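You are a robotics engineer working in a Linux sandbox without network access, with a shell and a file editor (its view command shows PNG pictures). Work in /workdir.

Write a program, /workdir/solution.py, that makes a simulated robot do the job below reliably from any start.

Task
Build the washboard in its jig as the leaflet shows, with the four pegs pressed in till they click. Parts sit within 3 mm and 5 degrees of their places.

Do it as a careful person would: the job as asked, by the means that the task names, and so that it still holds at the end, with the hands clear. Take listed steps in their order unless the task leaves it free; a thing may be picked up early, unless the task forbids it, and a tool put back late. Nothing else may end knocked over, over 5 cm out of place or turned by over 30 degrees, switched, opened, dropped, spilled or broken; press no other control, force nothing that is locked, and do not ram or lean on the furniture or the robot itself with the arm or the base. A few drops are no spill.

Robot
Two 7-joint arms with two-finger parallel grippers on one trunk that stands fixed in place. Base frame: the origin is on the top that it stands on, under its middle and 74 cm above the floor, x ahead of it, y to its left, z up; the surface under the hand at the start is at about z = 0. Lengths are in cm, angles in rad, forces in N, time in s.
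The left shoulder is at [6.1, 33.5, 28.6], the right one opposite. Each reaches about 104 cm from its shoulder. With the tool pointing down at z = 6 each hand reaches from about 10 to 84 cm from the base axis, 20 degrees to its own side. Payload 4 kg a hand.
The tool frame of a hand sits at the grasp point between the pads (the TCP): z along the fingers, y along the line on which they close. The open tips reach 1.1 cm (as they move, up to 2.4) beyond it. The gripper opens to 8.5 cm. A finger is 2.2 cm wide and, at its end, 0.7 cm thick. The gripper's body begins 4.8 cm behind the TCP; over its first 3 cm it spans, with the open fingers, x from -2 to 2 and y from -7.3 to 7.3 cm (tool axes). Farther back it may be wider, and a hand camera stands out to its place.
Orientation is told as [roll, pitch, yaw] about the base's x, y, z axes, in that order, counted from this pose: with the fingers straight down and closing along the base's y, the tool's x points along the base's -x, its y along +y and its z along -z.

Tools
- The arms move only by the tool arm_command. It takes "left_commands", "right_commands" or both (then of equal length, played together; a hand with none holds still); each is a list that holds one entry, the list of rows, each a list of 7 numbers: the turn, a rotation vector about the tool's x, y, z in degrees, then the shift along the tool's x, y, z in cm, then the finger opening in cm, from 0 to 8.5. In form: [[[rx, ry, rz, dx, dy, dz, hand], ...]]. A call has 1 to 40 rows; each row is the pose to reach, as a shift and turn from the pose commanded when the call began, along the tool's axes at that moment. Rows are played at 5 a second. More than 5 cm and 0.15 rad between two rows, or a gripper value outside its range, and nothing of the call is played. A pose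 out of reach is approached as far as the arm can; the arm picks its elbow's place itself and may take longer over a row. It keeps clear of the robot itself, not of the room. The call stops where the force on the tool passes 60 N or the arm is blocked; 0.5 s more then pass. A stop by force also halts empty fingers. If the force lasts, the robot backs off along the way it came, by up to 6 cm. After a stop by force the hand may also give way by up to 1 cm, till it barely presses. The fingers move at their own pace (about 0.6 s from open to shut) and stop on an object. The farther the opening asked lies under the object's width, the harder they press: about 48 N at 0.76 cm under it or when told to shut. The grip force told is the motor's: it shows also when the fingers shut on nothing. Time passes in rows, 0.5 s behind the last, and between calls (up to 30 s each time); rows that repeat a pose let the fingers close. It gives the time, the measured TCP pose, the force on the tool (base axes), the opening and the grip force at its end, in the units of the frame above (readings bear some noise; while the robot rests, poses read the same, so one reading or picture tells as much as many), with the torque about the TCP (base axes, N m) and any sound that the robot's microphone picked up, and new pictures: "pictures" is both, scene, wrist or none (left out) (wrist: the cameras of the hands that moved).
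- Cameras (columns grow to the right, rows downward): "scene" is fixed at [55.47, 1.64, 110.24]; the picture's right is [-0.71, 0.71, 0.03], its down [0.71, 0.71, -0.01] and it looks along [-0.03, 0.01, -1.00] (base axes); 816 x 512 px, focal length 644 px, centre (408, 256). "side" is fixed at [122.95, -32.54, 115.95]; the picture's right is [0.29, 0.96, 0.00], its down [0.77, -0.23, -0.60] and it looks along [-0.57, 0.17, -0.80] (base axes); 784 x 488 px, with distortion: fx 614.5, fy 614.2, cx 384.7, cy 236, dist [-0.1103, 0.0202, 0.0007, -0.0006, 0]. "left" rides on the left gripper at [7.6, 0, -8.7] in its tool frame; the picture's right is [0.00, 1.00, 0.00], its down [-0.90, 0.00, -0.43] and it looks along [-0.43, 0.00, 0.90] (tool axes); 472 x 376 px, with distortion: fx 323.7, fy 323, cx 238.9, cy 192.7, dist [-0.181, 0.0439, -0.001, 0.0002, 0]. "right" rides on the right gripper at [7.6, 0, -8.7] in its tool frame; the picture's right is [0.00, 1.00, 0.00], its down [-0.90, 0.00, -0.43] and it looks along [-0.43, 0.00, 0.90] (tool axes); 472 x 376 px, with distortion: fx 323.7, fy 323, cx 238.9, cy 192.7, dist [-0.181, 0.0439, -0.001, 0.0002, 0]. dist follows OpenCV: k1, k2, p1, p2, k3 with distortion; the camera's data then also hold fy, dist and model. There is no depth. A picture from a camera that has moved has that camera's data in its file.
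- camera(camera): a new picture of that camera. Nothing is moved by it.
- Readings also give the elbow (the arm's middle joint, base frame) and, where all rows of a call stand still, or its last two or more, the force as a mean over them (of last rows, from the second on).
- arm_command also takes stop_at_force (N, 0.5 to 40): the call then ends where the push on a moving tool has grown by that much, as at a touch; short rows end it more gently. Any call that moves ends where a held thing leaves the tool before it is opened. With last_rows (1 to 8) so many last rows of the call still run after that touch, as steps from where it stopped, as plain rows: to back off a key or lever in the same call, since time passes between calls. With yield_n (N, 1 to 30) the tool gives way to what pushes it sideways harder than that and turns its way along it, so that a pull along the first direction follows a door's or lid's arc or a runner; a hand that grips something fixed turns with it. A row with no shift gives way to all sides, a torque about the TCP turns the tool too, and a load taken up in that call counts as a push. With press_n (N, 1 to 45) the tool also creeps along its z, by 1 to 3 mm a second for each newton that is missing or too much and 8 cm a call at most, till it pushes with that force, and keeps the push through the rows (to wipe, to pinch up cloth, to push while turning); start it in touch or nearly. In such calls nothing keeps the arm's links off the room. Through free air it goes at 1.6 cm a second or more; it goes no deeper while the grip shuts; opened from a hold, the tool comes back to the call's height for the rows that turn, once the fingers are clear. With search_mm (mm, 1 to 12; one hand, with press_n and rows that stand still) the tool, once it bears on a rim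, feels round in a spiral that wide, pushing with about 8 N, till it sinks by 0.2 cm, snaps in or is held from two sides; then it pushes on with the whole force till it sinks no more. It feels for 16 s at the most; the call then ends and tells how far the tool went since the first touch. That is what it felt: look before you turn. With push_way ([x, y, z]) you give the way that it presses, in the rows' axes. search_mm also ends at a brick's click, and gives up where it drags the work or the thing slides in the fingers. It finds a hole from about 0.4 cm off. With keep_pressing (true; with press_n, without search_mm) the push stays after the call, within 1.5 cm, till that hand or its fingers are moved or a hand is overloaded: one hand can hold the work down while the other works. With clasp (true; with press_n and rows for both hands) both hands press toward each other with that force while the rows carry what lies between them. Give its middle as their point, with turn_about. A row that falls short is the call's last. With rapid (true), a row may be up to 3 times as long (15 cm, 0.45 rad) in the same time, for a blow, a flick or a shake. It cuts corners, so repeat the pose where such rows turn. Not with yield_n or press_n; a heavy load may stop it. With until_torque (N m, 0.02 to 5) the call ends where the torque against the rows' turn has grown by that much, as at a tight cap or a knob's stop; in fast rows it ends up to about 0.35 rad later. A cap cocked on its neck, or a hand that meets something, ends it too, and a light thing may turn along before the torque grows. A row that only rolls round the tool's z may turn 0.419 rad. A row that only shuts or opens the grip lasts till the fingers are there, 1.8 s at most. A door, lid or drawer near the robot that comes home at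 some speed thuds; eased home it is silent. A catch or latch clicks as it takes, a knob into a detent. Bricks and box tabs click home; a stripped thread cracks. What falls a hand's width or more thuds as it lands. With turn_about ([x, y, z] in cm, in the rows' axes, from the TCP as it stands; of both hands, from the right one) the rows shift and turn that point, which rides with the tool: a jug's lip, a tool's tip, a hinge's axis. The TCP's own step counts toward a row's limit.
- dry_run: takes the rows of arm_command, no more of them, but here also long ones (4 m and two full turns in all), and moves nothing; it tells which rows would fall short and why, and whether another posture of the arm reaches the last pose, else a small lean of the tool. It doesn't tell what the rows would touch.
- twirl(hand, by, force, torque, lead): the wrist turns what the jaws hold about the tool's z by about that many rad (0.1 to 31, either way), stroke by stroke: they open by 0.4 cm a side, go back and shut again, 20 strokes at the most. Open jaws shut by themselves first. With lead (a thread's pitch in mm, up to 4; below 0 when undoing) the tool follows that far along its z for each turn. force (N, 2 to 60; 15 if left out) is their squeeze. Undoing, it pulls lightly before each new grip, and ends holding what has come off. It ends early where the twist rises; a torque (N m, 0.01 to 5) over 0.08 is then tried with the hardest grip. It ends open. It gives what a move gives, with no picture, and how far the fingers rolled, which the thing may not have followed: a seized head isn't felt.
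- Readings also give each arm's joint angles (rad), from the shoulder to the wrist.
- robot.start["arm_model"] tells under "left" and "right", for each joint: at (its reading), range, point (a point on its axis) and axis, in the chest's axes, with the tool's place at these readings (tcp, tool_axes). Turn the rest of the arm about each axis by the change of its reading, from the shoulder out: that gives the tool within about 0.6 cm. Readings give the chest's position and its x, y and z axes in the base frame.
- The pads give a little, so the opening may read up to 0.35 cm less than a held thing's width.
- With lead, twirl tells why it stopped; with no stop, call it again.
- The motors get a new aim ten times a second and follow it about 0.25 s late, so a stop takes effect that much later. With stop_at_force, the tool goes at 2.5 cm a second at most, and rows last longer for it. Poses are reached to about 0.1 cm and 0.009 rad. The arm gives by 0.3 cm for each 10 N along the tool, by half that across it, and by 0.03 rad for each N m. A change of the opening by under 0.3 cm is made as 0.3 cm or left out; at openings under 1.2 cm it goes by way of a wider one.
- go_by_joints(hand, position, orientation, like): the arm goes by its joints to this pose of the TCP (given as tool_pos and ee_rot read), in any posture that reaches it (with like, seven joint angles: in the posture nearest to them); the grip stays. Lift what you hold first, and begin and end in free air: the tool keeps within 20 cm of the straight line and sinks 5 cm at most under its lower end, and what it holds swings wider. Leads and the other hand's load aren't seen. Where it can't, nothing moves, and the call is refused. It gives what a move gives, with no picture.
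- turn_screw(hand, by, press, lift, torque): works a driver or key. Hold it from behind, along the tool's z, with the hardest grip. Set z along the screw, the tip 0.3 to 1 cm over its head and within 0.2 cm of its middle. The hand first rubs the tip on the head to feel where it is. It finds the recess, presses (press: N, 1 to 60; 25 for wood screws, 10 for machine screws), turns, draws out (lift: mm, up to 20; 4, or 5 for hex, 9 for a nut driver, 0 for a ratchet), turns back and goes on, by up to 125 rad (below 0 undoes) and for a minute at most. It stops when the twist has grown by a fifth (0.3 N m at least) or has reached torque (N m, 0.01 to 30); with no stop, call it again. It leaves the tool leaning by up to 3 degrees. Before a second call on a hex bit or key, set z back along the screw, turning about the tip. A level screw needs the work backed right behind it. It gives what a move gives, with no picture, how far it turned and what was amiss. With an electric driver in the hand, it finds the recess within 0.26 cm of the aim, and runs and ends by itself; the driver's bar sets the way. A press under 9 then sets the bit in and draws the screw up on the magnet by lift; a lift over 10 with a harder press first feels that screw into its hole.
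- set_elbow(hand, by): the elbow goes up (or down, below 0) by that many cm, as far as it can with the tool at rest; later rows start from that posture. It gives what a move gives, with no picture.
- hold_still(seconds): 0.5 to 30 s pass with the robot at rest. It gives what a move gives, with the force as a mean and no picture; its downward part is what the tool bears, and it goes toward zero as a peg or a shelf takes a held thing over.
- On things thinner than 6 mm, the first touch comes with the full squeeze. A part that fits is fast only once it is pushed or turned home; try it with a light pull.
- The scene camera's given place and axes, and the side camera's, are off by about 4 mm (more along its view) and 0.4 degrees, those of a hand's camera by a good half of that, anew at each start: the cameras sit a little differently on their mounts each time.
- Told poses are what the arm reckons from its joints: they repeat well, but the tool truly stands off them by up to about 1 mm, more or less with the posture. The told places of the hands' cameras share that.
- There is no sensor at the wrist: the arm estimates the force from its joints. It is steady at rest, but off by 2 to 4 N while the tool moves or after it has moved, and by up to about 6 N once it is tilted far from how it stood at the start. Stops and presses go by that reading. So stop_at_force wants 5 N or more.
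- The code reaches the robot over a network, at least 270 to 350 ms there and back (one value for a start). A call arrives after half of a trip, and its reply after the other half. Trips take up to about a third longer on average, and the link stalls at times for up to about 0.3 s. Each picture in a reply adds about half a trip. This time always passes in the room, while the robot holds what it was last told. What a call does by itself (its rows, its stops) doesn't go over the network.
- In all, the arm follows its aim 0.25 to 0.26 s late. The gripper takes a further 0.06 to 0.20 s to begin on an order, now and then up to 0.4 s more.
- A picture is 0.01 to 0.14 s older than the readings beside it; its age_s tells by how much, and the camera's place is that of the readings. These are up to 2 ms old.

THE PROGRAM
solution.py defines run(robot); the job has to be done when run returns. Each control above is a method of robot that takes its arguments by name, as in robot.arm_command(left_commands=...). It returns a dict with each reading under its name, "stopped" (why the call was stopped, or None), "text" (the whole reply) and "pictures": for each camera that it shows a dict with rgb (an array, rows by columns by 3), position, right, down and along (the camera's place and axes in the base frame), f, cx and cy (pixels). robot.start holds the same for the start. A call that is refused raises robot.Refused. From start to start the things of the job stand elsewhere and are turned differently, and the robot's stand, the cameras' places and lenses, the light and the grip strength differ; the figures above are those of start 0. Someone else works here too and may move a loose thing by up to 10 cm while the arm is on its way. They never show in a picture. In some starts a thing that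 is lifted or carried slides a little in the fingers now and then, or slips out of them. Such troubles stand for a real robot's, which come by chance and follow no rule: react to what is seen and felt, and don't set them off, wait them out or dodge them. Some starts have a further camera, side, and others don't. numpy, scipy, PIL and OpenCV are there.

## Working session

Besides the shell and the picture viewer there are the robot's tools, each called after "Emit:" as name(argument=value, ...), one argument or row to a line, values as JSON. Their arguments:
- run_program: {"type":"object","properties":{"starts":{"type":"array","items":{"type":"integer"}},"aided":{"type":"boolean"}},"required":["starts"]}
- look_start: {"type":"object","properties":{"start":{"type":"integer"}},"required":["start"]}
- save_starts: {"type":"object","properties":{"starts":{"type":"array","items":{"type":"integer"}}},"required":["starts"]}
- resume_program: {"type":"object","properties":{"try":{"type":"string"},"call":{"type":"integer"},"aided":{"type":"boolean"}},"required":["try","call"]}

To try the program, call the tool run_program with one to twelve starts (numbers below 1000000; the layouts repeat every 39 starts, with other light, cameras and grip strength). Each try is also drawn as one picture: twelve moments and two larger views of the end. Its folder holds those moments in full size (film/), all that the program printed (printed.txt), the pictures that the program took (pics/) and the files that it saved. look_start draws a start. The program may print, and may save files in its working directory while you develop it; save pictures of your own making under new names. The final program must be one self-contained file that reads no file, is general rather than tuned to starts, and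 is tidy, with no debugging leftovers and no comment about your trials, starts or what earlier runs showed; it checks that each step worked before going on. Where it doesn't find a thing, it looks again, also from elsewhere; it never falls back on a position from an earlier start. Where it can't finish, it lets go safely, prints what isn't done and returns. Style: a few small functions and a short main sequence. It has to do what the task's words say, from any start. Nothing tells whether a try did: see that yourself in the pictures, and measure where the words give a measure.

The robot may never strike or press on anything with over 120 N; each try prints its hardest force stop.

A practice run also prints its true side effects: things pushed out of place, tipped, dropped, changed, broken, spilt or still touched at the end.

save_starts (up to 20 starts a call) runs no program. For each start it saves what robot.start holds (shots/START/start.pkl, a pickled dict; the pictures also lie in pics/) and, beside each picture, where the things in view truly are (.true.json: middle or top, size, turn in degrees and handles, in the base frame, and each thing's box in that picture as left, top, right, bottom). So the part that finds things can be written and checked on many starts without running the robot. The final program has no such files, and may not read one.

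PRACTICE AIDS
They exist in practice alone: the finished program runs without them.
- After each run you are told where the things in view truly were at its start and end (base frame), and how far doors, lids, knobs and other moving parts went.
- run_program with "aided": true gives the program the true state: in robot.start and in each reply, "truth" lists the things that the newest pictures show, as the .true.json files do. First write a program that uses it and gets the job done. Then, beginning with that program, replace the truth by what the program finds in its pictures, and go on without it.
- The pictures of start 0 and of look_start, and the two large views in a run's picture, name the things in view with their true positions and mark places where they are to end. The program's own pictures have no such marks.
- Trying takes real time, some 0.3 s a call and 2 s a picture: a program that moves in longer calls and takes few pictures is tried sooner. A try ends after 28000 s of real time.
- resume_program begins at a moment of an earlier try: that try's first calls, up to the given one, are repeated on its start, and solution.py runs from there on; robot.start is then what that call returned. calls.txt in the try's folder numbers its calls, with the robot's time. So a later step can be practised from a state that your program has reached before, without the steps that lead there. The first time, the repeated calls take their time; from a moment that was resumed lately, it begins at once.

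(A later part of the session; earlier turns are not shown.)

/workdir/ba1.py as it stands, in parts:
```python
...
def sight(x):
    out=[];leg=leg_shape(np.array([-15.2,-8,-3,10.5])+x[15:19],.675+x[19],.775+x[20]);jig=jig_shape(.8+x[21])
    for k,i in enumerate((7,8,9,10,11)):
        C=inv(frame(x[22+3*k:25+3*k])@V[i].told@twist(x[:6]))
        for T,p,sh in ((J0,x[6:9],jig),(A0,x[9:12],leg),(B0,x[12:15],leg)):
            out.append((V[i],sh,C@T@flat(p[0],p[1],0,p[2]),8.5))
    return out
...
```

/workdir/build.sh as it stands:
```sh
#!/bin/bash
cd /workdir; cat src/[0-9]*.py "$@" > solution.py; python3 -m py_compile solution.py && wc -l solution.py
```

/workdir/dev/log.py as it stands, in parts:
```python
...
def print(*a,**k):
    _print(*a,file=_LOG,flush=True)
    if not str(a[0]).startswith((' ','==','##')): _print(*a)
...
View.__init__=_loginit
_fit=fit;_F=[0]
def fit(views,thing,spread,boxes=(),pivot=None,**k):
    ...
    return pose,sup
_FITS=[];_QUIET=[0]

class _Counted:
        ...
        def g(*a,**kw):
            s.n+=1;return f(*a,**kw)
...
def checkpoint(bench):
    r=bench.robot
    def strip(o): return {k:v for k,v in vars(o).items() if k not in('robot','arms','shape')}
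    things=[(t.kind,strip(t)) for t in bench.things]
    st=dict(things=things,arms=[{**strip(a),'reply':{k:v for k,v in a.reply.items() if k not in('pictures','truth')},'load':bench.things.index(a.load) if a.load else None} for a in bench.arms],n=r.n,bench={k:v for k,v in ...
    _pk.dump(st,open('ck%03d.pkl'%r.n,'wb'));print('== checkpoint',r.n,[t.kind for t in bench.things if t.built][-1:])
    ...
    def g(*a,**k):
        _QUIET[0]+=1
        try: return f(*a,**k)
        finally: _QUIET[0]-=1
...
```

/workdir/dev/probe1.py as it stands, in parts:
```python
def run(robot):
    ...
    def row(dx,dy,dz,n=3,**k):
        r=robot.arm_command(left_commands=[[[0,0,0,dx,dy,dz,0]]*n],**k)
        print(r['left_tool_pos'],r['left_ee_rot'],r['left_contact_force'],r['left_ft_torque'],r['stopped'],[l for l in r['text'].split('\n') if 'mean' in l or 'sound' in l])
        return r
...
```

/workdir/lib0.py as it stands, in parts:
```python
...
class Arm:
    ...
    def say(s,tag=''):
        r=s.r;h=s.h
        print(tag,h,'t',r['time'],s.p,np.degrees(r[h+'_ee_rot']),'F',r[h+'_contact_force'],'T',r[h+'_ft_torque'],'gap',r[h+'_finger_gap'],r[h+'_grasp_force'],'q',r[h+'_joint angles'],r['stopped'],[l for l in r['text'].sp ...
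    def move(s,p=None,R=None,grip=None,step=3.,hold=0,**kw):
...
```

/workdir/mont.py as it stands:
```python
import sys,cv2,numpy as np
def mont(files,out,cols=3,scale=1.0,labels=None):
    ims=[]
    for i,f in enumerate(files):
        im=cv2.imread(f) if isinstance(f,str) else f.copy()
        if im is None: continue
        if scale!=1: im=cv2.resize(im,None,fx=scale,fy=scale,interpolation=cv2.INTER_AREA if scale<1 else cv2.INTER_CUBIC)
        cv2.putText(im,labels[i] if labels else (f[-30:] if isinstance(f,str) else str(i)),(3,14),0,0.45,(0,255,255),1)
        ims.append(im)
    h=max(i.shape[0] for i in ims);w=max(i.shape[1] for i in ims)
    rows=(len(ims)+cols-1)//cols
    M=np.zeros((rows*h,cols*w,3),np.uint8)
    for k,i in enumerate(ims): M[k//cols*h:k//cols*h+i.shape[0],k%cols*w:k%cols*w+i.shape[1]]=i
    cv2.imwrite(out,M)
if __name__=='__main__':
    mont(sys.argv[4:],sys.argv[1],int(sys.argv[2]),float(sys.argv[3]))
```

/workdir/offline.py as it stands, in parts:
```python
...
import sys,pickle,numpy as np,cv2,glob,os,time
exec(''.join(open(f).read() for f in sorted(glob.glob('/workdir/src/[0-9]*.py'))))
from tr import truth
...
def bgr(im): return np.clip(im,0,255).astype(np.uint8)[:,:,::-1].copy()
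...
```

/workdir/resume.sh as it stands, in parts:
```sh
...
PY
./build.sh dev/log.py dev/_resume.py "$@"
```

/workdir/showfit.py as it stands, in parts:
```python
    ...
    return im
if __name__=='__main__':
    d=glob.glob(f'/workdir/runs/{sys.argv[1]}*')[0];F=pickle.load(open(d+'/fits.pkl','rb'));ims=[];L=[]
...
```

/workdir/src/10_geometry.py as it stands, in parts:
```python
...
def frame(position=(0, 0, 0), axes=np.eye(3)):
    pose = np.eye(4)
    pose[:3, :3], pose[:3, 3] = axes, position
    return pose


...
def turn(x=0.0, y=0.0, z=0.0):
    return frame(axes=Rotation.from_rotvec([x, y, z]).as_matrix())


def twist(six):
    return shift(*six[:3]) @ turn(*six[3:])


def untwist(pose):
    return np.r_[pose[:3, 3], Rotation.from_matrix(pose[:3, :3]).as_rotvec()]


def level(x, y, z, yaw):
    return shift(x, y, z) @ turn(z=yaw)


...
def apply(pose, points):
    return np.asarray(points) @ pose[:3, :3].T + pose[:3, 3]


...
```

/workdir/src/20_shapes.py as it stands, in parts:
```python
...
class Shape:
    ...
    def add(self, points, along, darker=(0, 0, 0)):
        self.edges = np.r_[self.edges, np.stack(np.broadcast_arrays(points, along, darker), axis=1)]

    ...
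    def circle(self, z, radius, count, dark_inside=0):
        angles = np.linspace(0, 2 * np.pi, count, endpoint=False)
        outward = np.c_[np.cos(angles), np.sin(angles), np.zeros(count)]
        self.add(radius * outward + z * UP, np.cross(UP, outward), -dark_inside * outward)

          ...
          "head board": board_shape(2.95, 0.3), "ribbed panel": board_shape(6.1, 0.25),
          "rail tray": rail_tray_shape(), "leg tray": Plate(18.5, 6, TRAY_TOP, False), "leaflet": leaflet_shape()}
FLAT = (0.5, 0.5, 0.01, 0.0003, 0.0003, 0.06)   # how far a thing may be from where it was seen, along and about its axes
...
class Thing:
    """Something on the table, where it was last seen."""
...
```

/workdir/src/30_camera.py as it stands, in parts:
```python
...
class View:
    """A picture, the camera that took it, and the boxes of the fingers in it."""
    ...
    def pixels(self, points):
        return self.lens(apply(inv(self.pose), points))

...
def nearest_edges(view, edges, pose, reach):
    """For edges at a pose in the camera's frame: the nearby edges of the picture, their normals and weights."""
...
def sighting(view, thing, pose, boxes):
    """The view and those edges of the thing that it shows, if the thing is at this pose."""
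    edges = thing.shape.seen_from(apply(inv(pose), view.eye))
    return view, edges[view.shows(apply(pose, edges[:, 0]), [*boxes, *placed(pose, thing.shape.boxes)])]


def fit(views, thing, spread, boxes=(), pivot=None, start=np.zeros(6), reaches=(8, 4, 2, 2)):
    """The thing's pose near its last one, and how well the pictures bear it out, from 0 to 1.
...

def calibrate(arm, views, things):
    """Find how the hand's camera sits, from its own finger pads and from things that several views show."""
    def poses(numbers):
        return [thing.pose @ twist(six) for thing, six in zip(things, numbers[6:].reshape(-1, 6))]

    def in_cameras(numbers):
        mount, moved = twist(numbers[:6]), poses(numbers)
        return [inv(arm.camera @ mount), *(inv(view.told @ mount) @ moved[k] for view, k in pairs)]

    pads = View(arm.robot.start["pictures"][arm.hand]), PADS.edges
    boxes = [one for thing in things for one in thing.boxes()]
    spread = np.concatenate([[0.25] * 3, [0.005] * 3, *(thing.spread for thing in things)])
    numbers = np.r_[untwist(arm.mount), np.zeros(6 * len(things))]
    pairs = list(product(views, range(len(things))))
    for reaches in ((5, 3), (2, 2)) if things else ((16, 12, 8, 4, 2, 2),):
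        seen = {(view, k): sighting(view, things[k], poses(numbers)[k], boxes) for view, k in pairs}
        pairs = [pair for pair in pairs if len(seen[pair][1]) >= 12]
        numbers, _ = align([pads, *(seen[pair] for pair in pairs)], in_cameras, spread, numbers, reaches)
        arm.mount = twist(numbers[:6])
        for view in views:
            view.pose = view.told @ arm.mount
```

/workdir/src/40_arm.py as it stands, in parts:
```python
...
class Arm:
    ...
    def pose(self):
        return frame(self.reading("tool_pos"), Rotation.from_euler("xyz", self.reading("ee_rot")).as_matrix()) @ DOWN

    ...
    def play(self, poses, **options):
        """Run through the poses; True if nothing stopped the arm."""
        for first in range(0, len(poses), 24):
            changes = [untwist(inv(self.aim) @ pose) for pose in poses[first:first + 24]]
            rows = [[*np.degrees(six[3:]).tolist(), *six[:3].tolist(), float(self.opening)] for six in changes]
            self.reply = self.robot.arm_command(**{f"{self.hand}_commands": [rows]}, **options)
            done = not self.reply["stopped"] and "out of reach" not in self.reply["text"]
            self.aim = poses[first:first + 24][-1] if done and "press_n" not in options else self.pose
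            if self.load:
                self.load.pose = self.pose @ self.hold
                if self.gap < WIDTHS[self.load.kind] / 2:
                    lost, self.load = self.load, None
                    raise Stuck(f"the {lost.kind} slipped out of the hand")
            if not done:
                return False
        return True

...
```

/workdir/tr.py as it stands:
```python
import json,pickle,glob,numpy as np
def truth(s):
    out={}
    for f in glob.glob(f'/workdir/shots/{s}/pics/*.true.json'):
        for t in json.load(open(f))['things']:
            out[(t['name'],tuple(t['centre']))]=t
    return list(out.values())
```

Emit:
run_program(
  starts=[12,0,7],
)

```text
start 12: the program crashed; ended at 105 s after 35 calls; force stops 0; side effects: none; picture: runs/016_start12/film.png
truly, at the start (base frame, cm): washboard jig middle [46.0, -3.0, 1.0], turned 90.0 degrees; washboard leg middle [65.5, -0.6, 1.8], turned 90.0 degrees; washboard leg middle [58.9, -0.6, 1.8], turned 90.0 degrees; washboard rail middle [59.1, -36.2, 9.4], turned 90.0 degrees; washboard rail middle [52.7, -36.2, 9.4], turned 90.0 degrees; washboard rail middle [46.3, -36.2, 9.4], turned 90.0 degrees; washboard rail middle [39.9, -36.2, 9.4], turned 90.0 degrees; head board middle [52.3, 29.6, 7.3], turned 95.0 degrees; ribbed panel middle [44.1, 28.9, 7.3], turned 95.0 degrees; peg middle [59.1, -29.4, 2.2], turned 90.0 degrees; peg middle [52.7, -29.4, 2.2], turned 90.0 degrees; peg middle [46.3, -29.4, 2.2], turned 90.0 degrees; peg middle [39.9, -29.4, 2.2], turned 90.0 degrees; washboard leaflet middle [20.3, -3.7, 13.3], turned 102.0 degrees; rail board middle [49.5, -33.0, 1.5], turned 90.0 degrees; leg board middle [62.2, -0.6, 0.4], turned 90.0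 degrees
truly, at the end (base frame, cm): washboard jig middle [46.0, -3.0, 1.0], turned 90.0 degrees; washboard leg middle [65.5, -0.6, 1.8], turned 90.0 degrees; washboard leg middle [58.9, -0.6, 1.8], turned 90.0 degrees; washboard rail middle [59.1, -36.2, 9.4], turned 90.0 degrees; washboard rail middle [52.7, -36.2, 9.4], turned 90.0 degrees; washboard rail middle [46.3, -36.2, 9.4], turned 90.0 degrees; washboard rail middle [39.9, -36.2, 9.4], turned 90.0 degrees; head board middle [52.3, 29.6, 7.3], turned 95.0 degrees; ribbed panel middle [44.1, 28.9, 7.3], turned 95.0 degrees; peg middle [59.1, -29.4, 2.2], turned 90.0 degrees; peg middle [52.7, -29.4, 2.2], turned 90.0 degrees; peg middle [46.3, -29.4, 2.2], turned 90.0 degrees; peg middle [39.9, -29.4, 2.2], turned 90.0 degrees; leg board middle [62.2, -0.6, 0.4], turned 90.0 degrees; panel board middle [48.1, 29.2, 1.6], turned 95.0 degrees; rail board middle [49.5, -33.0, 1.5], turned 90.0 degrees
Traceback (most recent call last):
  File "solution.py", line 1039, in run
    build(bench)
    ~~~~~^^^^^^^
  File "solution.py", line 1022, in build
    put_in(bench, in_jig(*bench.all("jig")))
    ~~~~~~^^^^^^^^^^^^^^^^^^^^^^^^^^^^^^^^^^
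  File "solution.py", line 1114, in put_in
    checkpoint(bench);print('#### put_in',seat.kind);return _put_in(bench,seat,*a,**k)
                                                            ~~~~~~~^^^^^^^^^^^^^^^^^^^
  File "solution.py", line 977, in put_in
    pick(bench, part, arm, grasp)
    ~~~~^^^^^^^^^^^^^^^^^^^^^^^^^
  File "solution.py", line 926, in pick
    if not bench.measure([arm.look()], part, part.spread * [1, 1, 0.01, 0.01, 0.01, 0.3]):
           ~~~~~~~~~~~~~^^^^^^^^^^^^^^^^^^^^^^^^^^^^^^^^^^^^^^^^^^^^^^^^^^^^^^^^^^^^^^^^^
  File "solution.py", line 843, in measure
    pose, support = refit(views, thing, thing.spread if spread is None else spread, self.boxes(thing))
                    ~~~~~^^^^^^^^^^^^^^^^^^^^^^^^^^^^^^^^^^^^^^^^^^^^^^^^^^^^^^^^^^^^^^^^^^^^^^^^^^^^^
  File "solution.py", line 1131, in refit
    r=_refit(views,thing,spread,boxes,pivot,starts);_note(views,thing,*r,boxes,pivot,spread);return r
  File "solution.py", line 1119, in g
    try: return f(*a,**k)
                ~^^^^^^^^
  File "solution.py", line 440, in refit
    far = [fit(views, thing, spread, boxes, pivot, np.array(start, float)) for start in (np.zeros(6), *starts)]
           ~~~^^^^^^^^^^^^^^^^^^^^^^^^^^^^^^^^^^^^^^^^^^^^^^^^^^^^^^^^^^^^
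TypeError: fit() takes from 3 to 5 positional arguments but 6 were given

start 0: the program crashed; ended at 106 s after 35 calls; force stops 0; side effects: none; picture: runs/016_start0/film.png
truly, at the start (base frame, cm): washboard jig middle [41.7, -5.0, 1.0], turned 135.0 degrees; washboard leg middle [53.8, 9.5, 1.8], turned 131.0 degrees; washboard leg middle [48.8, 5.2, 1.8], turned 131.0 degrees; washboard rail middle [74.5, -19.2, 9.4], turned 135.0 degrees; washboard rail middle [69.9, -23.7, 9.4], turned 135.0 degrees; washboard rail middle [65.4, -28.2, 9.4], turned 135.0 degrees; washboard rail middle [60.9, -32.7, 9.4], turned 135.0 degrees; head board middle [23.5, 22.6, 7.3], turned 141.0 degrees; ribbed panel middle [18.3, 16.2, 7.3], turned 141.0 degrees; peg middle [69.9, -18.6, 1.8], turned -152.0 degrees; peg middle [65.1, -18.9, 2.2], turned 135.0 degrees; peg middle [69.3, -31.4, 1.0], turned 0.0 degrees; peg middle [56.1, -27.9, 2.2], turned 135.0 degrees; leg board middle [51.3, 7.3, 0.4], turned 131.0 degrees; washboard leaflet middle [27.7, -22.8, 13.3], turned 131.0 degrees; rail board middle [65.4, -23.7, 1.5], turned 135.0 degrees
truly, at the end (base frame, cm): washboard jig middle [41.7, -5.0, 1.0], turned 135.0 degrees; washboard leg middle [53.8, 9.5, 1.8], turned 131.0 degrees; washboard leg middle [48.8, 5.2, 1.8], turned 131.0 degrees; washboard rail middle [74.5, -19.2, 9.4], turned 135.0 degrees; washboard rail middle [69.9, -23.7, 9.4], turned 135.0 degrees; washboard rail middle [65.4, -28.2, 9.4], turned 135.0 degrees; washboard rail middle [60.9, -32.7, 9.4], turned 135.0 degrees; head board middle [23.5, 22.6, 7.3], turned 141.0 degrees; ribbed panel middle [18.3, 16.2, 7.3], turned 141.0 degrees; peg middle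 [69.9, -18.6, 1.8], turned -152.0 degrees; peg middle [65.1, -18.9, 2.2], turned 135.0 degrees; peg middle [69.3, -31.4, 1.0], turned 0.0 degrees; peg middle [56.1, -27.9, 2.2], turned 135.0 degrees; leg board middle [51.3, 7.3, 0.4], turned 131.0 degrees; panel board middle [20.8, 19.3, 1.6], turned 141.0 degrees; rail board middle [65.4, -23.7, 1.5], turned 135.0 degrees
Traceback (most recent call last):
  File "solution.py", line 1039, in run
    build(bench)
    ~~~~~^^^^^^^
  File "solution.py", line 1022, in build
    put_in(bench, in_jig(*bench.all("jig")))
    ~~~~~~^^^^^^^^^^^^^^^^^^^^^^^^^^^^^^^^^^
  File "solution.py", line 1114, in put_in
    checkpoint(bench);print('#### put_in',seat.kind);return _put_in(bench,seat,*a,**k)
                                                            ~~~~~~~^^^^^^^^^^^^^^^^^^^
  File "solution.py", line 977, in put_in
    pick(bench, part, arm, grasp)
    ~~~~^^^^^^^^^^^^^^^^^^^^^^^^^
  File "solution.py", line 926, in pick
    if not bench.measure([arm.look()], part, part.spread * [1, 1, 0.01, 0.01, 0.01, 0.3]):
           ~~~~~~~~~~~~~^^^^^^^^^^^^^^^^^^^^^^^^^^^^^^^^^^^^^^^^^^^^^^^^^^^^^^^^^^^^^^^^^
  File "solution.py", line 843, in measure
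    pose, support = refit(views, thing, thing.spread if spread is None else spread, self.boxes(thing))
                    ~~~~~^^^^^^^^^^^^^^^^^^^^^^^^^^^^^^^^^^^^^^^^^^^^^^^^^^^^^^^^^^^^^^^^^^^^^^^^^^^^^
  File "solution.py", line 1131, in refit
    r=_refit(views,thing,spread,boxes,pivot,starts);_note(views,thing,*r,boxes,pivot,spread);return r
  File "solution.py", line 1119, in g
    try: return f(*a,**k)
                ~^^^^^^^^
  File "solution.py", line 440, in refit
    far = [fit(views, thing, spread, boxes, pivot, np.array(start, float)) for start in (np.zeros(6), *starts)]
           ~~~^^^^^^^^^^^^^^^^^^^^^^^^^^^^^^^^^^^^^^^^^^^^^^^^^^^^^^^^^^^^
TypeError: fit() takes from 3 to 5 positional arguments but 6 were given

start 7: the program crashed; ended at 105 s after 35 calls; force stops 0; side effects: none; picture: runs/016_start7/film.png
truly, at the start (base frame, cm): washboard jig middle [46.0, -3.0, 1.0], turned 90.0 degrees; washboard leg middle [67.0, 0.1, 1.7], turned 86.0 degrees; washboard leg middle [57.1, -2.7, 1.8], turned 94.0 degrees; washboard rail middle [59.1, -37.7, 9.4], turned 88.0 degrees; washboard rail middle [52.7, -37.6, 9.4], turned 88.0 degrees; washboard rail middle [46.3, -37.4, 9.4], turned 88.0 degrees; washboard rail middle [39.9, -37.2, 9.4], turned 88.0 degrees; head board middle [52.2, 29.0, 7.3], turned 90.0 degrees; ribbed panel middle [44.0, 29.0, 7.3], turned 90.0 degrees; peg middle [57.1, -30.6, 1.8], turned -117.0 degrees; peg middle [62.9, -39.2, 1.0], turned -162.0 degrees; peg middle [36.5, -23.7, 1.0], turned -90.0 degrees; peg middle [40.1, -30.4, 2.2], turned 88.0 degrees; washboard leaflet middle [19.3, -4.3, 13.3], turned 94.0 degrees; rail board middle [49.6, -34.3, 1.5], turned 88.0 degrees; leg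 board middle [60.4, -2.4, 0.4], turned 94.0 degrees
truly, at the end (base frame, cm): washboard jig middle [46.0, -3.0, 1.0], turned 90.0 degrees; washboard leg middle [67.0, 0.1, 1.7], turned 86.0 degrees; washboard leg middle [57.1, -2.7, 1.8], turned 94.0 degrees; washboard rail middle [59.1, -37.7, 9.4], turned 88.0 degrees; washboard rail middle [52.7, -37.6, 9.4], turned 88.0 degrees; washboard rail middle [46.3, -37.4, 9.4], turned 88.0 degrees; washboard rail middle [39.9, -37.2, 9.4], turned 88.0 degrees; head board middle [52.2, 29.0, 7.3], turned 90.0 degrees; ribbed panel middle [44.0, 29.0, 7.3], turned 90.0 degrees; peg middle [57.1, -30.6, 1.8], turned -117.0 degrees; peg middle [62.9, -39.2, 1.0], turned -162.0 degrees; peg middle [36.5, -23.7, 1.0], turned -90.0 degrees; peg middle [40.1, -30.4, 2.2], turned 88.0 degrees; leg board middle [60.4, -2.4, 0.4], turned 94.0 degrees; rail board middle [49.6, -34.3, 1.5], turned 88.0 degrees; panel board middle [48.0, 29.0, 1.6], turned 90.0 degrees
Traceback (most recent call last):
  File "solution.py", line 1039, in run
    build(bench)
    ~~~~~^^^^^^^
  File "solution.py", line 1022, in build
    put_in(bench, in_jig(*bench.all("jig")))
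    ~~~~~~^^^^^^^^^^^^^^^^^^^^^^^^^^^^^^^^^^
  File "solution.py", line 1114, in put_in
    checkpoint(bench);print('#### put_in',seat.kind);return _put_in(bench,seat,*a,**k)
                                                            ~~~~~~~^^^^^^^^^^^^^^^^^^^
  File "solution.py", line 977, in put_in
    pick(bench, part, arm, grasp)
    ~~~~^^^^^^^^^^^^^^^^^^^^^^^^^
  File "solution.py", line 926, in pick
    if not bench.measure([arm.look()], part, part.spread * [1, 1, 0.01, 0.01, 0.01, 0.3]):
           ~~~~~~~~~~~~~^^^^^^^^^^^^^^^^^^^^^^^^^^^^^^^^^^^^^^^^^^^^^^^^^^^^^^^^^^^^^^^^^
  File "solution.py", line 843, in measure
    pose, support = refit(views, thing, thing.spread if spread is None else spread, self.boxes(thing))
                    ~~~~~^^^^^^^^^^^^^^^^^^^^^^^^^^^^^^^^^^^^^^^^^^^^^^^^^^^^^^^^^^^^^^^^^^^^^^^^^^^^^
  File "solution.py", line 1131, in refit
    r=_refit(views,thing,spread,boxes,pivot,starts);_note(views,thing,*r,boxes,pivot,spread);return r
  File "solution.py", line 1119, in g
    try: return f(*a,**k)
                ~^^^^^^^^
  File "solution.py", line 440, in refit
    far = [fit(views, thing, spread, boxes, pivot, np.array(start, float)) for start in (np.zeros(6), *starts)]
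           ~~~^^^^^^^^^^^^^^^^^^^^^^^^^^^^^^^^^^^^^^^^^^^^^^^^^^^^^^^^^^^^
TypeError: fit() takes from 3 to 5 positional arguments but 6 were given
```

```bash
cd /workdir && python3 - <<'E'
p='dev/log.py';s=open(p).read()
a=s.index('_fit=fit;_F=[0]');b=s.index('_FITS=[];_QUIET')
s=s[:a]+'_F=[0]\n'+s[b:]
open(p,'w').write(s)
E
cat > smoke.py <<'E'
"""kinematic mock: planning and control flow on saved layouts, with perfect sight. usage: smoke.py [log] starts.."""
import sys,os,glob,pickle,time,traceback,io,contextlib
os.environ['OMP_NUM_THREADS']='1'
import numpy as np
from multiprocessing import Pool
from tr import truth
LOG='log' in sys.argv
src=''.join(open(f).read() for f in sorted(glob.glob('/workdir/src/[0-9]*.py')))
NAMES={'washboard jig':'jig','washboard leg':'leg','washboard rail':'rail','washboard leaflet':'leaflet','rail board':'rail tray','leg board':'leg tray'}
def job(s):
    G={};exec(compile(src,'src','exec'),G);g=type('G',(),{k:staticmethod(v) if callable(v) and not isinstance(v,type) else v for k,v in G.items() if not k.startswith('__')})
    T=[]
    for t in truth(s):
        k=NAMES.get(t['name'],t['name']);c=list(t['centre'])
        if k in('jig','leaflet','rail tray','leg tray'): c[2]=0
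        p=g.level(*c,np.radians(t['yaw']))
        if k=='peg' and t['tilt']>1:
            p=PEGS(s,t,g)
        T.append((k,p))
    class R:
        Refused=KeyError
        def __init__(r):
            r.start=pickle.load(open(f'/workdir/shots/{s}/start.pkl','rb'));r.t=0;r.n=0;r.arms={};r.state={k:v for k,v in r.start.items() if k not in('pictures',)}
            r.pose={h:g.frame(r.start[h+'_tool_pos'],g.Rotation.from_euler('xyz',r.start[h+'_ee_rot']).as_matrix())@g.DOWN for h in('left','right')}
            r.cam={h:np.linalg.inv(r.pose[h])@g.View(r.start['pictures'][h]).told for h in r.pose};r.width=3.2
        def reply(r,text=''):
            r.n+=1
            for h,p in r.pose.items():
                r.state[h+'_tool_pos']=p[:3,3].copy();r.state[h+'_ee_rot']=g.Rotation.from_matrix((p@g.DOWN)[:3,:3]).as_euler('xyz')
            r.state.update(time=r.t,stopped=None,text=text);return dict(r.state)
        def arm_command(r,**k):
            for h in r.pose:
                if h+'_commands' in k:
                    rows=np.array(k[h+'_commands'][0]);assert 1<=len(rows)<=40
                    P=[r.pose[h]]+[r.pose[h]@g.twist(np.r_[x[3:6],np.radians(x[:3])]) for x in rows]
                    for a,b in zip(P,P[1:]):
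                        d=g.untwist(np.linalg.inv(a)@b);assert np.linalg.norm(d[:3])<5 and np.linalg.norm(d[3:])<.15,d
                    r.pose[h]=P[-1];r.state[h+'_finger_gap']=rows[-1,6] if rows[-1,6]>0 else r.width;r.t+=len(rows)/5+.9
            return r.reply('click' if 'press_n' in k else '')
        def hold_still(r,seconds): r.t+=seconds;return r.reply()
        def go_by_joints(r,hand,position,orientation,like):
            r.pose[hand]=g.frame(position,g.Rotation.from_euler('xyz',orientation).as_matrix())@g.DOWN;return r.reply()
        def camera(r,camera):
            c=r.pose[camera]@r.cam[camera];p=dict(r.start['pictures'][camera]);p.update(rgb=p['rgb'][:8,:8],position=c[:3,3],right=c[:3,0],down=c[:3,1],along=c[:3,2]);r.t+=.6;r.n+=1
            return dict(pictures={camera:p})
    r=R();used=set()
    def find(views,kind,middle,half,known):
        out=[]
        for i,(k,p) in enumerate(T):
            if k==kind and i not in used: used.add(i);out.append(G['Thing'](k,p))
        if not out and kind in('leaflet',): out=[G['Thing'](kind,g.level(22,-20,0,2.36))]
        return out
    G['find']=find;G['fit']=lambda views,thing,*a,**k:(thing.pose,.9);G['calibrate']=lambda *a:None
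    _pick=G['pick']
    def pick(bench,part,arm,grasp,*a,**k):
        r.width=G['WIDTHS'][part.kind];notes.append(arm.hand[0]+part.kind[:2]+(('%.0f'%np.degrees(np.arccos(np.clip(-grasp[2,2],-1,1)))) if part.kind=='peg' else ''));return _pick(bench,part,arm,grasp,*a,**k)
    G['pick']=pick;notes=[]
    if os.path.exists('/workdir/dev/mockhooks.py'): exec(open('/workdir/dev/mockhooks.py').read(),dict(G=G,g=g,T=T,r=r,np=np,notes=notes))
    if LOG:
        os.chdir('/tmp');exec(open('/workdir/dev/log.py').read(),G)
    out=io.StringIO();t0=time.time()
    with contextlib.redirect_stdout(out):
        try: G['run'](r)
        except Exception: print(traceback.format_exc()[-900:])
    return '%d: t%.0f n%d cpu%.0f %s | %s'%(s,r.t,r.n,time.time()-t0,' '.join(notes),out.getvalue().strip().replace('\n',' ; ')[:1200])
def PEGS(s,t,g):
    f='/workdir/pegtruth.pkl'
    if os.path.exists(f):
        for p in pickle.load(open(f,'rb')).get(s,[]):
            if np.linalg.norm(p[:3,3]-t['centre'])<.5: return p
    return g.level(*t['centre'],np.radians(t['yaw']))@g.turn(x=np.radians(t['tilt']))
if __name__=='__main__':
    S=[int(a) for a in sys.argv[1:] if a.isdigit()] or range(39)
    with Pool(2) as P:
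        for o in P.imap(job,S): print(o,flush=True)
E
python3 smoke.py log 12 && python3 smoke.py
```

```text
12: t468 n227 cpu2 lle rra rra rra rra lhe lri rle | 
0: t442 n222 cpu1 lle rra rra rra rra rhe rri rle | 
1: t455 n224 cpu2 lle rra rra rra rra lhe lri lle | 
2: t473 n228 cpu2 lle rra rra rra rra lhe lri rle | 
3: t467 n227 cpu2 rle rra rra rra rra lhe lri rle | 
4: t468 n227 cpu2 lle rra rra rra rra lhe lri rle | 
5: t442 n222 cpu1 lle rra rra rra rra rhe rri rle | 
6: t467 n227 cpu2 lle rra rra rra rra lhe lri rle | 
7: t455 n224 cpu2 lle rra rra rra rra lhe lri lle | 
8: t441 n222 cpu1 lle rra rra rra rra rhe rri rle | 
9: t440 n222 cpu1 lle rra rra rra rra rhe rri rle | 
10: t461 n226 cpu2 rle rra rra rra rra lhe lri rle | 
11: t491 n235 cpu1 lle rra rra rra rra lhe lri rle | 
12: t468 n227 cpu2 lle rra rra rra rra lhe lri rle | 
13: t472 n228 cpu2 lle rra rra rra rra lhe lri rle | 
14: t441 n222 cpu1 lle rra rra rra rra rhe rri rle | 
15: t457 n225 cpu2 lle rra rra rra rra lhe lri lle | 
16: t469 n227 cpu2 lle rra rra rra rra lhe lri lle | 
17: t468 n227 cpu2 lle rra rra rra rra lhe lri rle | 
18: t469 n227 cpu2 lle rra rra rra rra lhe lri rle | 
19: t454 n224 cpu2 lle rra rra rra rra lhe lri lle | 
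20: t462 n226 cpu2 lle rra rra rra rra lhe lri lle | 
21: t467 n227 cpu2 lle rra rra rra rra lhe lri rle | 
22: t467 n227 cpu2 lle rra rra rra rra lhe lri lle | 
23: t457 n225 cpu2 rle rra rra rra rra lhe lri lle | 
24: t470 n228 cpu2 lle rra rra rra rra lhe lri rle | 
25: t422 n209 cpu2 lle rra rra rra rra rhe rri rle | Traceback (most recent call last): ;   File "/workdir/smoke.py", line 63, in job ;     try: G['run'](r) ;          ~~~~~~~~^^^ ;   File "src", line 1039, in run ;   File "src", line 1031, in build ;   File "src", line 978, in put_in ;   File "src", line 952, in insert ; IndexError: list index out of range
26: t474 n228 cpu2 lle rra rra rra rra lhe lri rle | 
27: t470 n227 cpu2 lle rra rra rra rra lhe lri rle | 
28: t475 n228 cpu2 lle rra rra rra rra lhe lri rle | 
29: t451 n224 cpu1 lle rra rra rra rra rhe rri rle | 
30: t461 n226 cpu2 rle rra rra rra rra lhe lri rle | 
31: t472 n229 cpu1 rle rra rra rra rra rhe rri rle | 
32: t462 n226 cpu2 rle rra rra rra rra lhe lri rle | 
33: t473 n228 cpu2 lle rra rra rra rra lhe lri rle | 
34: t452 n224 cpu1 lle rra rra rra rra rhe rri rle | 
35: t440 n222 cpu1 lle rra rra rra rra rhe rri rle | 
36: t453 n224 cpu2 lle rra rra rra rra lhe lri lle | 
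37: t456 n224 cpu1 lle rra rra rra rra lhe lri lle | 
38: t467 n227 cpu2 lle rra rra rra rra lhe lri rle | 
```

```bash
cd /workdir; ./build.sh dev/log.py
```

```text
1128 solution.py
```

Emit:
run_program(
  starts=[12,0,7],
)

```text
start 12: the program ran to its end; ended at 337 s after 156 calls; force stops 0; side effects: none; picture: runs/017_start12/film.png
truly, at the start (base frame, cm): washboard jig middle [46.0, -3.0, 1.0], turned 90.0 degrees; washboard leg middle [65.5, -0.6, 1.8], turned 90.0 degrees; washboard leg middle [58.9, -0.6, 1.8], turned 90.0 degrees; washboard rail middle [59.1, -36.2, 9.4], turned 90.0 degrees; washboard rail middle [52.7, -36.2, 9.4], turned 90.0 degrees; washboard rail middle [46.3, -36.2, 9.4], turned 90.0 degrees; washboard rail middle [39.9, -36.2, 9.4], turned 90.0 degrees; head board middle [52.3, 29.6, 7.3], turned 95.0 degrees; ribbed panel middle [44.1, 28.9, 7.3], turned 95.0 degrees; peg middle [59.1, -29.4, 2.2], turned 90.0 degrees; peg middle [52.7, -29.4, 2.2], turned 90.0 degrees; peg middle [46.3, -29.4, 2.2], turned 90.0 degrees; peg middle [39.9, -29.4, 2.2], turned 90.0 degrees; washboard leaflet middle [20.3, -3.7, 13.3], turned 102.0 degrees; rail board middle [49.5, -33.0, 1.5], turned 90.0 degrees; leg board middle [62.2, -0.6, 0.4], turned 90.0 degrees
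truly, at the end (base frame, cm): washboard jig middle [46.0, -3.0, 1.0], turned 90.0 degrees; washboard leg middle [65.5, -0.6, 1.8], turned 90.0 degrees; washboard leg middle [45.9, -3.1, 2.0], turned 90.0 degrees; washboard rail middle [45.9, -11.1, 9.5], turned 90.0 degrees; washboard rail middle [45.9, -18.3, 9.5], turned 90.0 degrees; washboard rail middle [46.0, -6.1, 9.5], turned -90.0 degrees; washboard rail middle [45.9, 7.4, 9.5], turned 90.0 degrees; head board middle [52.3, 29.6, 7.3], turned 95.0 degrees; ribbed panel middle [44.1, 28.9, 7.3], turned 95.0 degrees; peg middle [59.1, -29.4, 2.2], turned 90.0 degrees; peg middle [52.7, -29.4, 2.2], turned 90.0 degrees; peg middle [46.3, -29.4, 2.2], turned 90.0 degrees; peg middle [39.9, -29.4, 2.2], turned 90.0 degrees; panel board middle [48.1, 29.2, 1.6], turned 95.0 degrees; leg board middle [62.2, -0.6, 0.4], turned 90.0 degrees; rail board middle [49.5, -33.0, 1.5], turned 90.0 degrees
the head board is not where it was

start 0: the program ran to its end; ended at 402 s after 204 calls; force stops 0; side effects: none; picture: runs/017_start0/film.png
truly, at the start (base frame, cm): washboard jig middle [41.7, -5.0, 1.0], turned 135.0 degrees; washboard leg middle [53.8, 9.5, 1.8], turned 131.0 degrees; washboard leg middle [48.8, 5.2, 1.8], turned 131.0 degrees; washboard rail middle [74.5, -19.2, 9.4], turned 135.0 degrees; washboard rail middle [69.9, -23.7, 9.4], turned 135.0 degrees; washboard rail middle [65.4, -28.2, 9.4], turned 135.0 degrees; washboard rail middle [60.9, -32.7, 9.4], turned 135.0 degrees; head board middle [23.5, 22.6, 7.3], turned 141.0 degrees; ribbed panel middle [18.3, 16.2, 7.3], turned 141.0 degrees; peg middle [69.9, -18.6, 1.8], turned -152.0 degrees; peg middle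 [65.1, -18.9, 2.2], turned 135.0 degrees; peg middle [69.3, -31.4, 1.0], turned 0.0 degrees; peg middle [56.1, -27.9, 2.2], turned 135.0 degrees; leg board middle [51.3, 7.3, 0.4], turned 131.0 degrees; washboard leaflet middle [27.7, -22.8, 13.3], turned 131.0 degrees; rail board middle [65.4, -23.7, 1.5], turned 135.0 degrees
truly, at the end (base frame, cm): washboard jig middle [41.7, -5.0, 1.0], turned 135.0 degrees; washboard leg middle [41.8, -5.0, 2.0], turned 135.0 degrees; washboard leg middle [48.8, 5.2, 1.8], turned 131.0 degrees; washboard rail middle [34.5, 2.5, 9.5], turned 135.0 degrees; washboard rail middle [44.0, -7.0, 9.5], turned -45.0 degrees; washboard rail middle [52.7, -15.7, 9.5], turned 135.0 degrees; washboard rail middle [47.5, -10.6, 9.5], turned 135.0 degrees; head board middle [23.5, 22.6, 7.3], turned 141.0 degrees; ribbed panel middle [18.3, 16.2, 7.3], turned 141.0 degrees; peg middle [70.1, -19.0, 1.8], turned -66.0 degrees; peg middle [65.1, -18.9, 2.2], turned 135.0 degrees; peg middle [69.3, -31.4, 1.0], turned 0.0 degrees; peg middle [56.1, -27.9, 2.2], turned 135.0 degrees; panel board middle [20.8, 19.3, 1.6], turned 141.0 degrees; leg board middle [51.3, 7.3, 0.4], turned 131.0 degrees
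the head board is not where it was

start 7: the program ran to its end; ended at 167 s after 67 calls; force stops 0; side effects: wb rail is still touched; picture: runs/017_start7/film.png
truly, at the start (base frame, cm): washboard jig middle [46.0, -3.0, 1.0], turned 90.0 degrees; washboard leg middle [67.0, 0.1, 1.7], turned 86.0 degrees; washboard leg middle [57.1, -2.7, 1.8], turned 94.0 degrees; washboard rail middle [59.1, -37.7, 9.4], turned 88.0 degrees; washboard rail middle [52.7, -37.6, 9.4], turned 88.0 degrees; washboard rail middle [46.3, -37.4, 9.4], turned 88.0 degrees; washboard rail middle [39.9, -37.2, 9.4], turned 88.0 degrees; head board middle [52.2, 29.0, 7.3], turned 90.0 degrees; ribbed panel middle [44.0, 29.0, 7.3], turned 90.0 degrees; peg middle [57.1, -30.6, 1.8], turned -117.0 degrees; peg middle [62.9, -39.2, 1.0], turned -162.0 degrees; peg middle [36.5, -23.7, 1.0], turned -90.0 degrees; peg middle [40.1, -30.4, 2.2], turned 88.0 degrees; washboard leaflet middle [19.3, -4.3, 13.3], turned 94.0 degrees; rail board middle [49.6, -34.3, 1.5], turned 88.0 degrees; leg board middle [60.4, -2.4, 0.4], turned 94.0 degrees
truly, at the end (base frame, cm): washboard jig middle [46.0, -3.0, 1.0], turned 90.0 degrees; washboard leg middle [67.0, 0.1, 1.7], turned 86.0 degrees; washboard leg middle [46.1, -3.0, 2.0], turned 90.0 degrees; washboard rail middle [57.4, -31.5, 9.4], turned 91.0 degrees; washboard rail middle [42.2, -20.9, 10.7], turned 90.0 degrees; washboard rail middle [44.7, -31.8, 9.4], turned 91.0 degrees; washboard rail middle [38.3, -31.9, 9.4], turned 91.0 degrees; head board middle [52.2, 29.0, 7.3], turned 90.0 degrees; ribbed panel middle [44.0, 29.0, 7.3], turned 90.0 degrees; peg middle [53.4, -23.5, 1.7], turned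 155.0 degrees; peg middle [62.9, -39.2, 1.0], turned -162.0 degrees; peg middle [35.6, -21.1, 1.0], turned -172.0 degrees; peg middle [38.3, -25.0, 2.2], turned 80.0 degrees; rail board middle [47.9, -28.5, 1.5], turned 91.0 degrees; washboard leaflet middle [19.3, -4.3, 13.3], turned 94.0 degrees; leg board middle [60.4, -2.4, 0.4], turned 94.0 degrees
the rail has turned in the hand
```

```bash
cd /workdir; sed -n '/put_in rail/,$p' runs/017_start7/log.txt | cut -c1-230; grep -h "fit#" runs/017_start{12,0}/log.txt | grep -i "board" | cut -c1-200
```

```text
#### put_in rail
  t143 l n38 [42.09 36.01 39.99 | lean -0.0 -0.1 yaw -90.2] err[0.01 0.09 0.01|-0.1 -0.0 0.2] F[0.4, -2.4, 0.2] gap 6.52/0 q3=-0.1 q7=-1.5  
  t146 r n12 [48.71 -37.53 23.52 | lean 0.0 0.1 yaw 88.9] err[0.06 0.04 -0.02|-0.0 0.0 -0.2] F[0.9, 0.0, -0.5] gap 6.52/0 q3=-0.1 q7=-1.5  
  t149 r n7 [56.74 -37.70 23.49 | lean 0.0 0.2 yaw 88.9] err[0.06 0.01 0.01|-0.1 0.0 -0.2] F[-1.5, -0.6, -1.9] gap 6.52/0 q3=-0.1 q7=-1.5  
    fit#7 rail BEST views [19, 20] sup 0.92 -> [52.73 -37.55 9.41 | 0.1 0.0 88.4] delta [-0.00 0.01 0.00 | -0.0 -0.0 -0.3]
  t152 r n5 [52.72 -37.56 21.52 | lean 0.0 0.1 yaw 88.4] err[0.00 0.02 -0.01|0.0 0.1 0.0] F[1.5, -0.4, 0.8] gap 3.64/0 q3=-0.1 q7=-1.6  
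    fit#8 rail  views [21] sup 0.98 -> [52.74 -37.53 9.41 | 0.1 0.0 88.6] delta [0.02 -0.01 0.00 | -0.0 0.0 0.1]
  t157 r n18 [52.76 -37.55 14.48 | lean 0.0 0.2 yaw 88.4] err[0.01 -0.02 0.03|-0.1 0.1 0.2] F[0.5, -0.8, -1.1] gap 3.64/0 q3=-0.1 q7=-1.6 {'stop_at_force': 10} 
  t159 r n3 [52.77 -37.54 14.51 | lean -0.0 -0.1 yaw 88.4] err[0.00 -0.03 -0.00|0.1 0.1 0.2] F[0.8, -0.8, -0.9] gap 2.40/37 q3=-0.1 q7=-1.6  
  t161 r n8 [52.86 -37.58 18.63 | lean 0.0 0.1 yaw 88.4] err[0.04 -0.12 -0.12|0.0 0.1 0.2] F[2.7, -0.5, -0.8] gap 1.40/37 q3=-0.1 q7=-1.6 {'stop_at_force': 30} 
  t164 r n11 [50.24 -18.16 19.50 | lean 0.1 -0.0 yaw 89.9] err[-0.02 -0.12 0.01|-0.0 -0.2 0.1] F[1.5, -2.2, -0.9] gap 1.40/36 q3=-0.2 q7=-2.0  
  t167 r n7 [42.18 -18.15 19.45 | lean 0.1 -0.0 yaw 89.9] err[-0.04 -0.06 0.06|-0.0 -0.2 0.1] F[1.2, 0.2, -1.0] gap 1.40/37 q3=-0.2 q7=-2.0  
    fit#9 rail INHAND  views [23] sup 0.23 -> [42.20 -19.04 14.05 | -2.4 3.3 89.8] delta [0.49 -0.06 0.34 | -0.4 3.9 0.0]
the rail has turned in the hand
    fit#31 head board BEST views [51, 52] sup 0.42 -> [52.60 29.71 7.30 | -0.7 -0.8 95.0] delta [0.14 -0.10 -0.00 | -0.5 0.0 -1.2]
    fit#32 head board  views [53] sup 0.33 -> [52.63 29.71 7.30 | -0.7 -0.8 95.2] delta [-0.01 -0.02 0.00 | -0.0 -0.0 0.2]
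    fit#51 head board BEST views [71, 72] sup 0.56 -> [23.64 22.56 7.30 | 1.1 2.8 140.5] delta [-0.00 0.03 -0.00 | 0.1 -0.0 -0.1]
    fit#52 head board  views [73] sup 0.21 -> [23.62 22.55 7.30 | 1.2 2.8 141.0] delta [0.01 0.03 0.00 | -0.0 -0.0 0.4]
```

View /workdir/runs/017_start7/film.png

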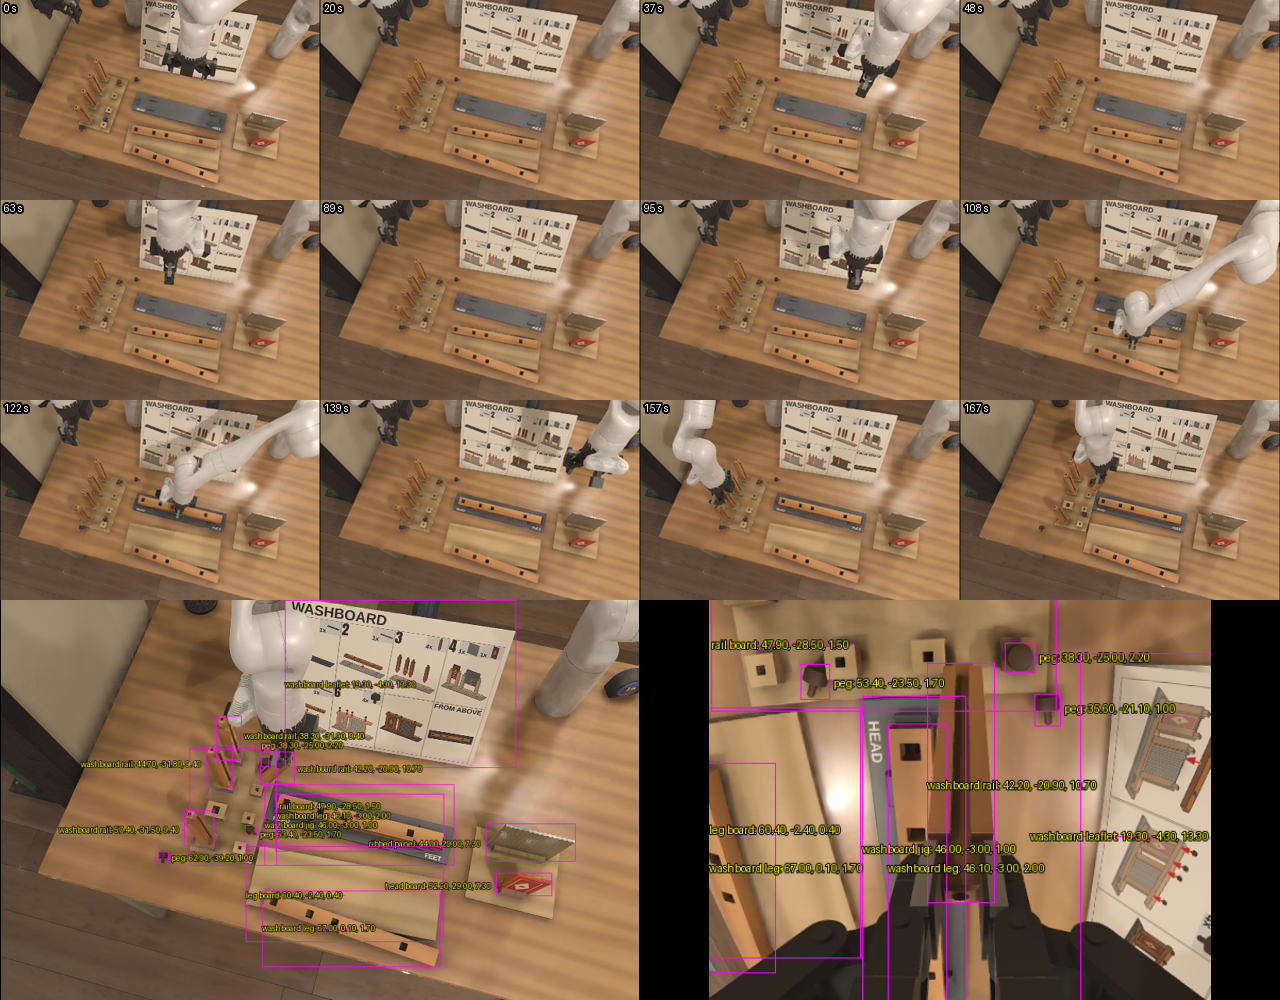

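```bash
cd /workdir && cat > showfit.py <<'E'
import sys,pickle,numpy as np,cv2,glob,os
from offline import *
def loadview(d,n):
    r=pickle.load(open(f'{d}/view{n:03d}.pkl','rb'));v=View(r['pic'],r['mount'],r['tool'],r['fingers']);v.pic=r['pic'];v.n=n;v.hand=r.get('hand');return v
def rundir(a):
    r,s=a.split('/') if '/' in a else (a,'*')
    return glob.glob(f'/workdir/runs/{r}_start{s}')[0]
def draw(v,items,z=2,im=None,crop=None):
    if im is None: im=cv2.resize(bgr(v.pic['rgb']),None,fx=z,fy=z,interpolation=cv2.INTER_CUBIC)
    P=[]
    for th,pose,boxes in items:
        _,e=sighting(v,th,pose,boxes)
        if not len(e): continue
        uv,n,w=nearest_edges(v,e,inv(v.pose)@pose,2);p=v.pixels(apply(pose,e[:,0]));P.append(p)
        for a,b,c in zip(p,uv,w):
            cv2.circle(im,tuple(((a+.5)*z*16-8).astype(int)),20,(0,255,0) if np.linalg.norm(a-b)<.8 and c>.2 else (255,0,255),-1,cv2.LINE_AA,4)
    if crop and P:
        P=np.concatenate(P);c=((P.min(0)+P.max(0))/2*z).astype(int);h=crop//2
        c=np.clip(c,h,np.array(im.shape[1::-1])-h);im=im[c[1]-h:c[1]+h,c[0]-h:c[0]+h]
    return im
if __name__=='__main__':
    # showfit.py zoom crop RUN/START:fit[+fit][@viewindex] ...
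    z=float(sys.argv[1]);crop=int(sys.argv[2]);ims=[];L=[]
    for a in sys.argv[3:]:
        r,f=a.split(':');d=rundir(r);F=pickle.load(open(d+'/fits.pkl','rb'));f,_,vi=f.partition('@')
        fs=[F[int(k)-1] for k in f.split('+')]
        for n in ([fs[0]['views'][int(vi)]] if vi else fs[0]['views'][:3]):
            ims.append(draw(loadview(d,n),[(Thing(f['kind'],f['pose']),f['pose'],f['boxes']) for f in fs],z,crop=crop));L.append(a+' v%d'%n)
    mont(ims,'/workdir/v/a.png',min(len(ims),max(1,1560//ims[0].shape[1])),1,L)
E
python3 showfit.py 3 500 017/12:31 017/12:32 017/0:51 017/0:52
```

```text
(no output)
```

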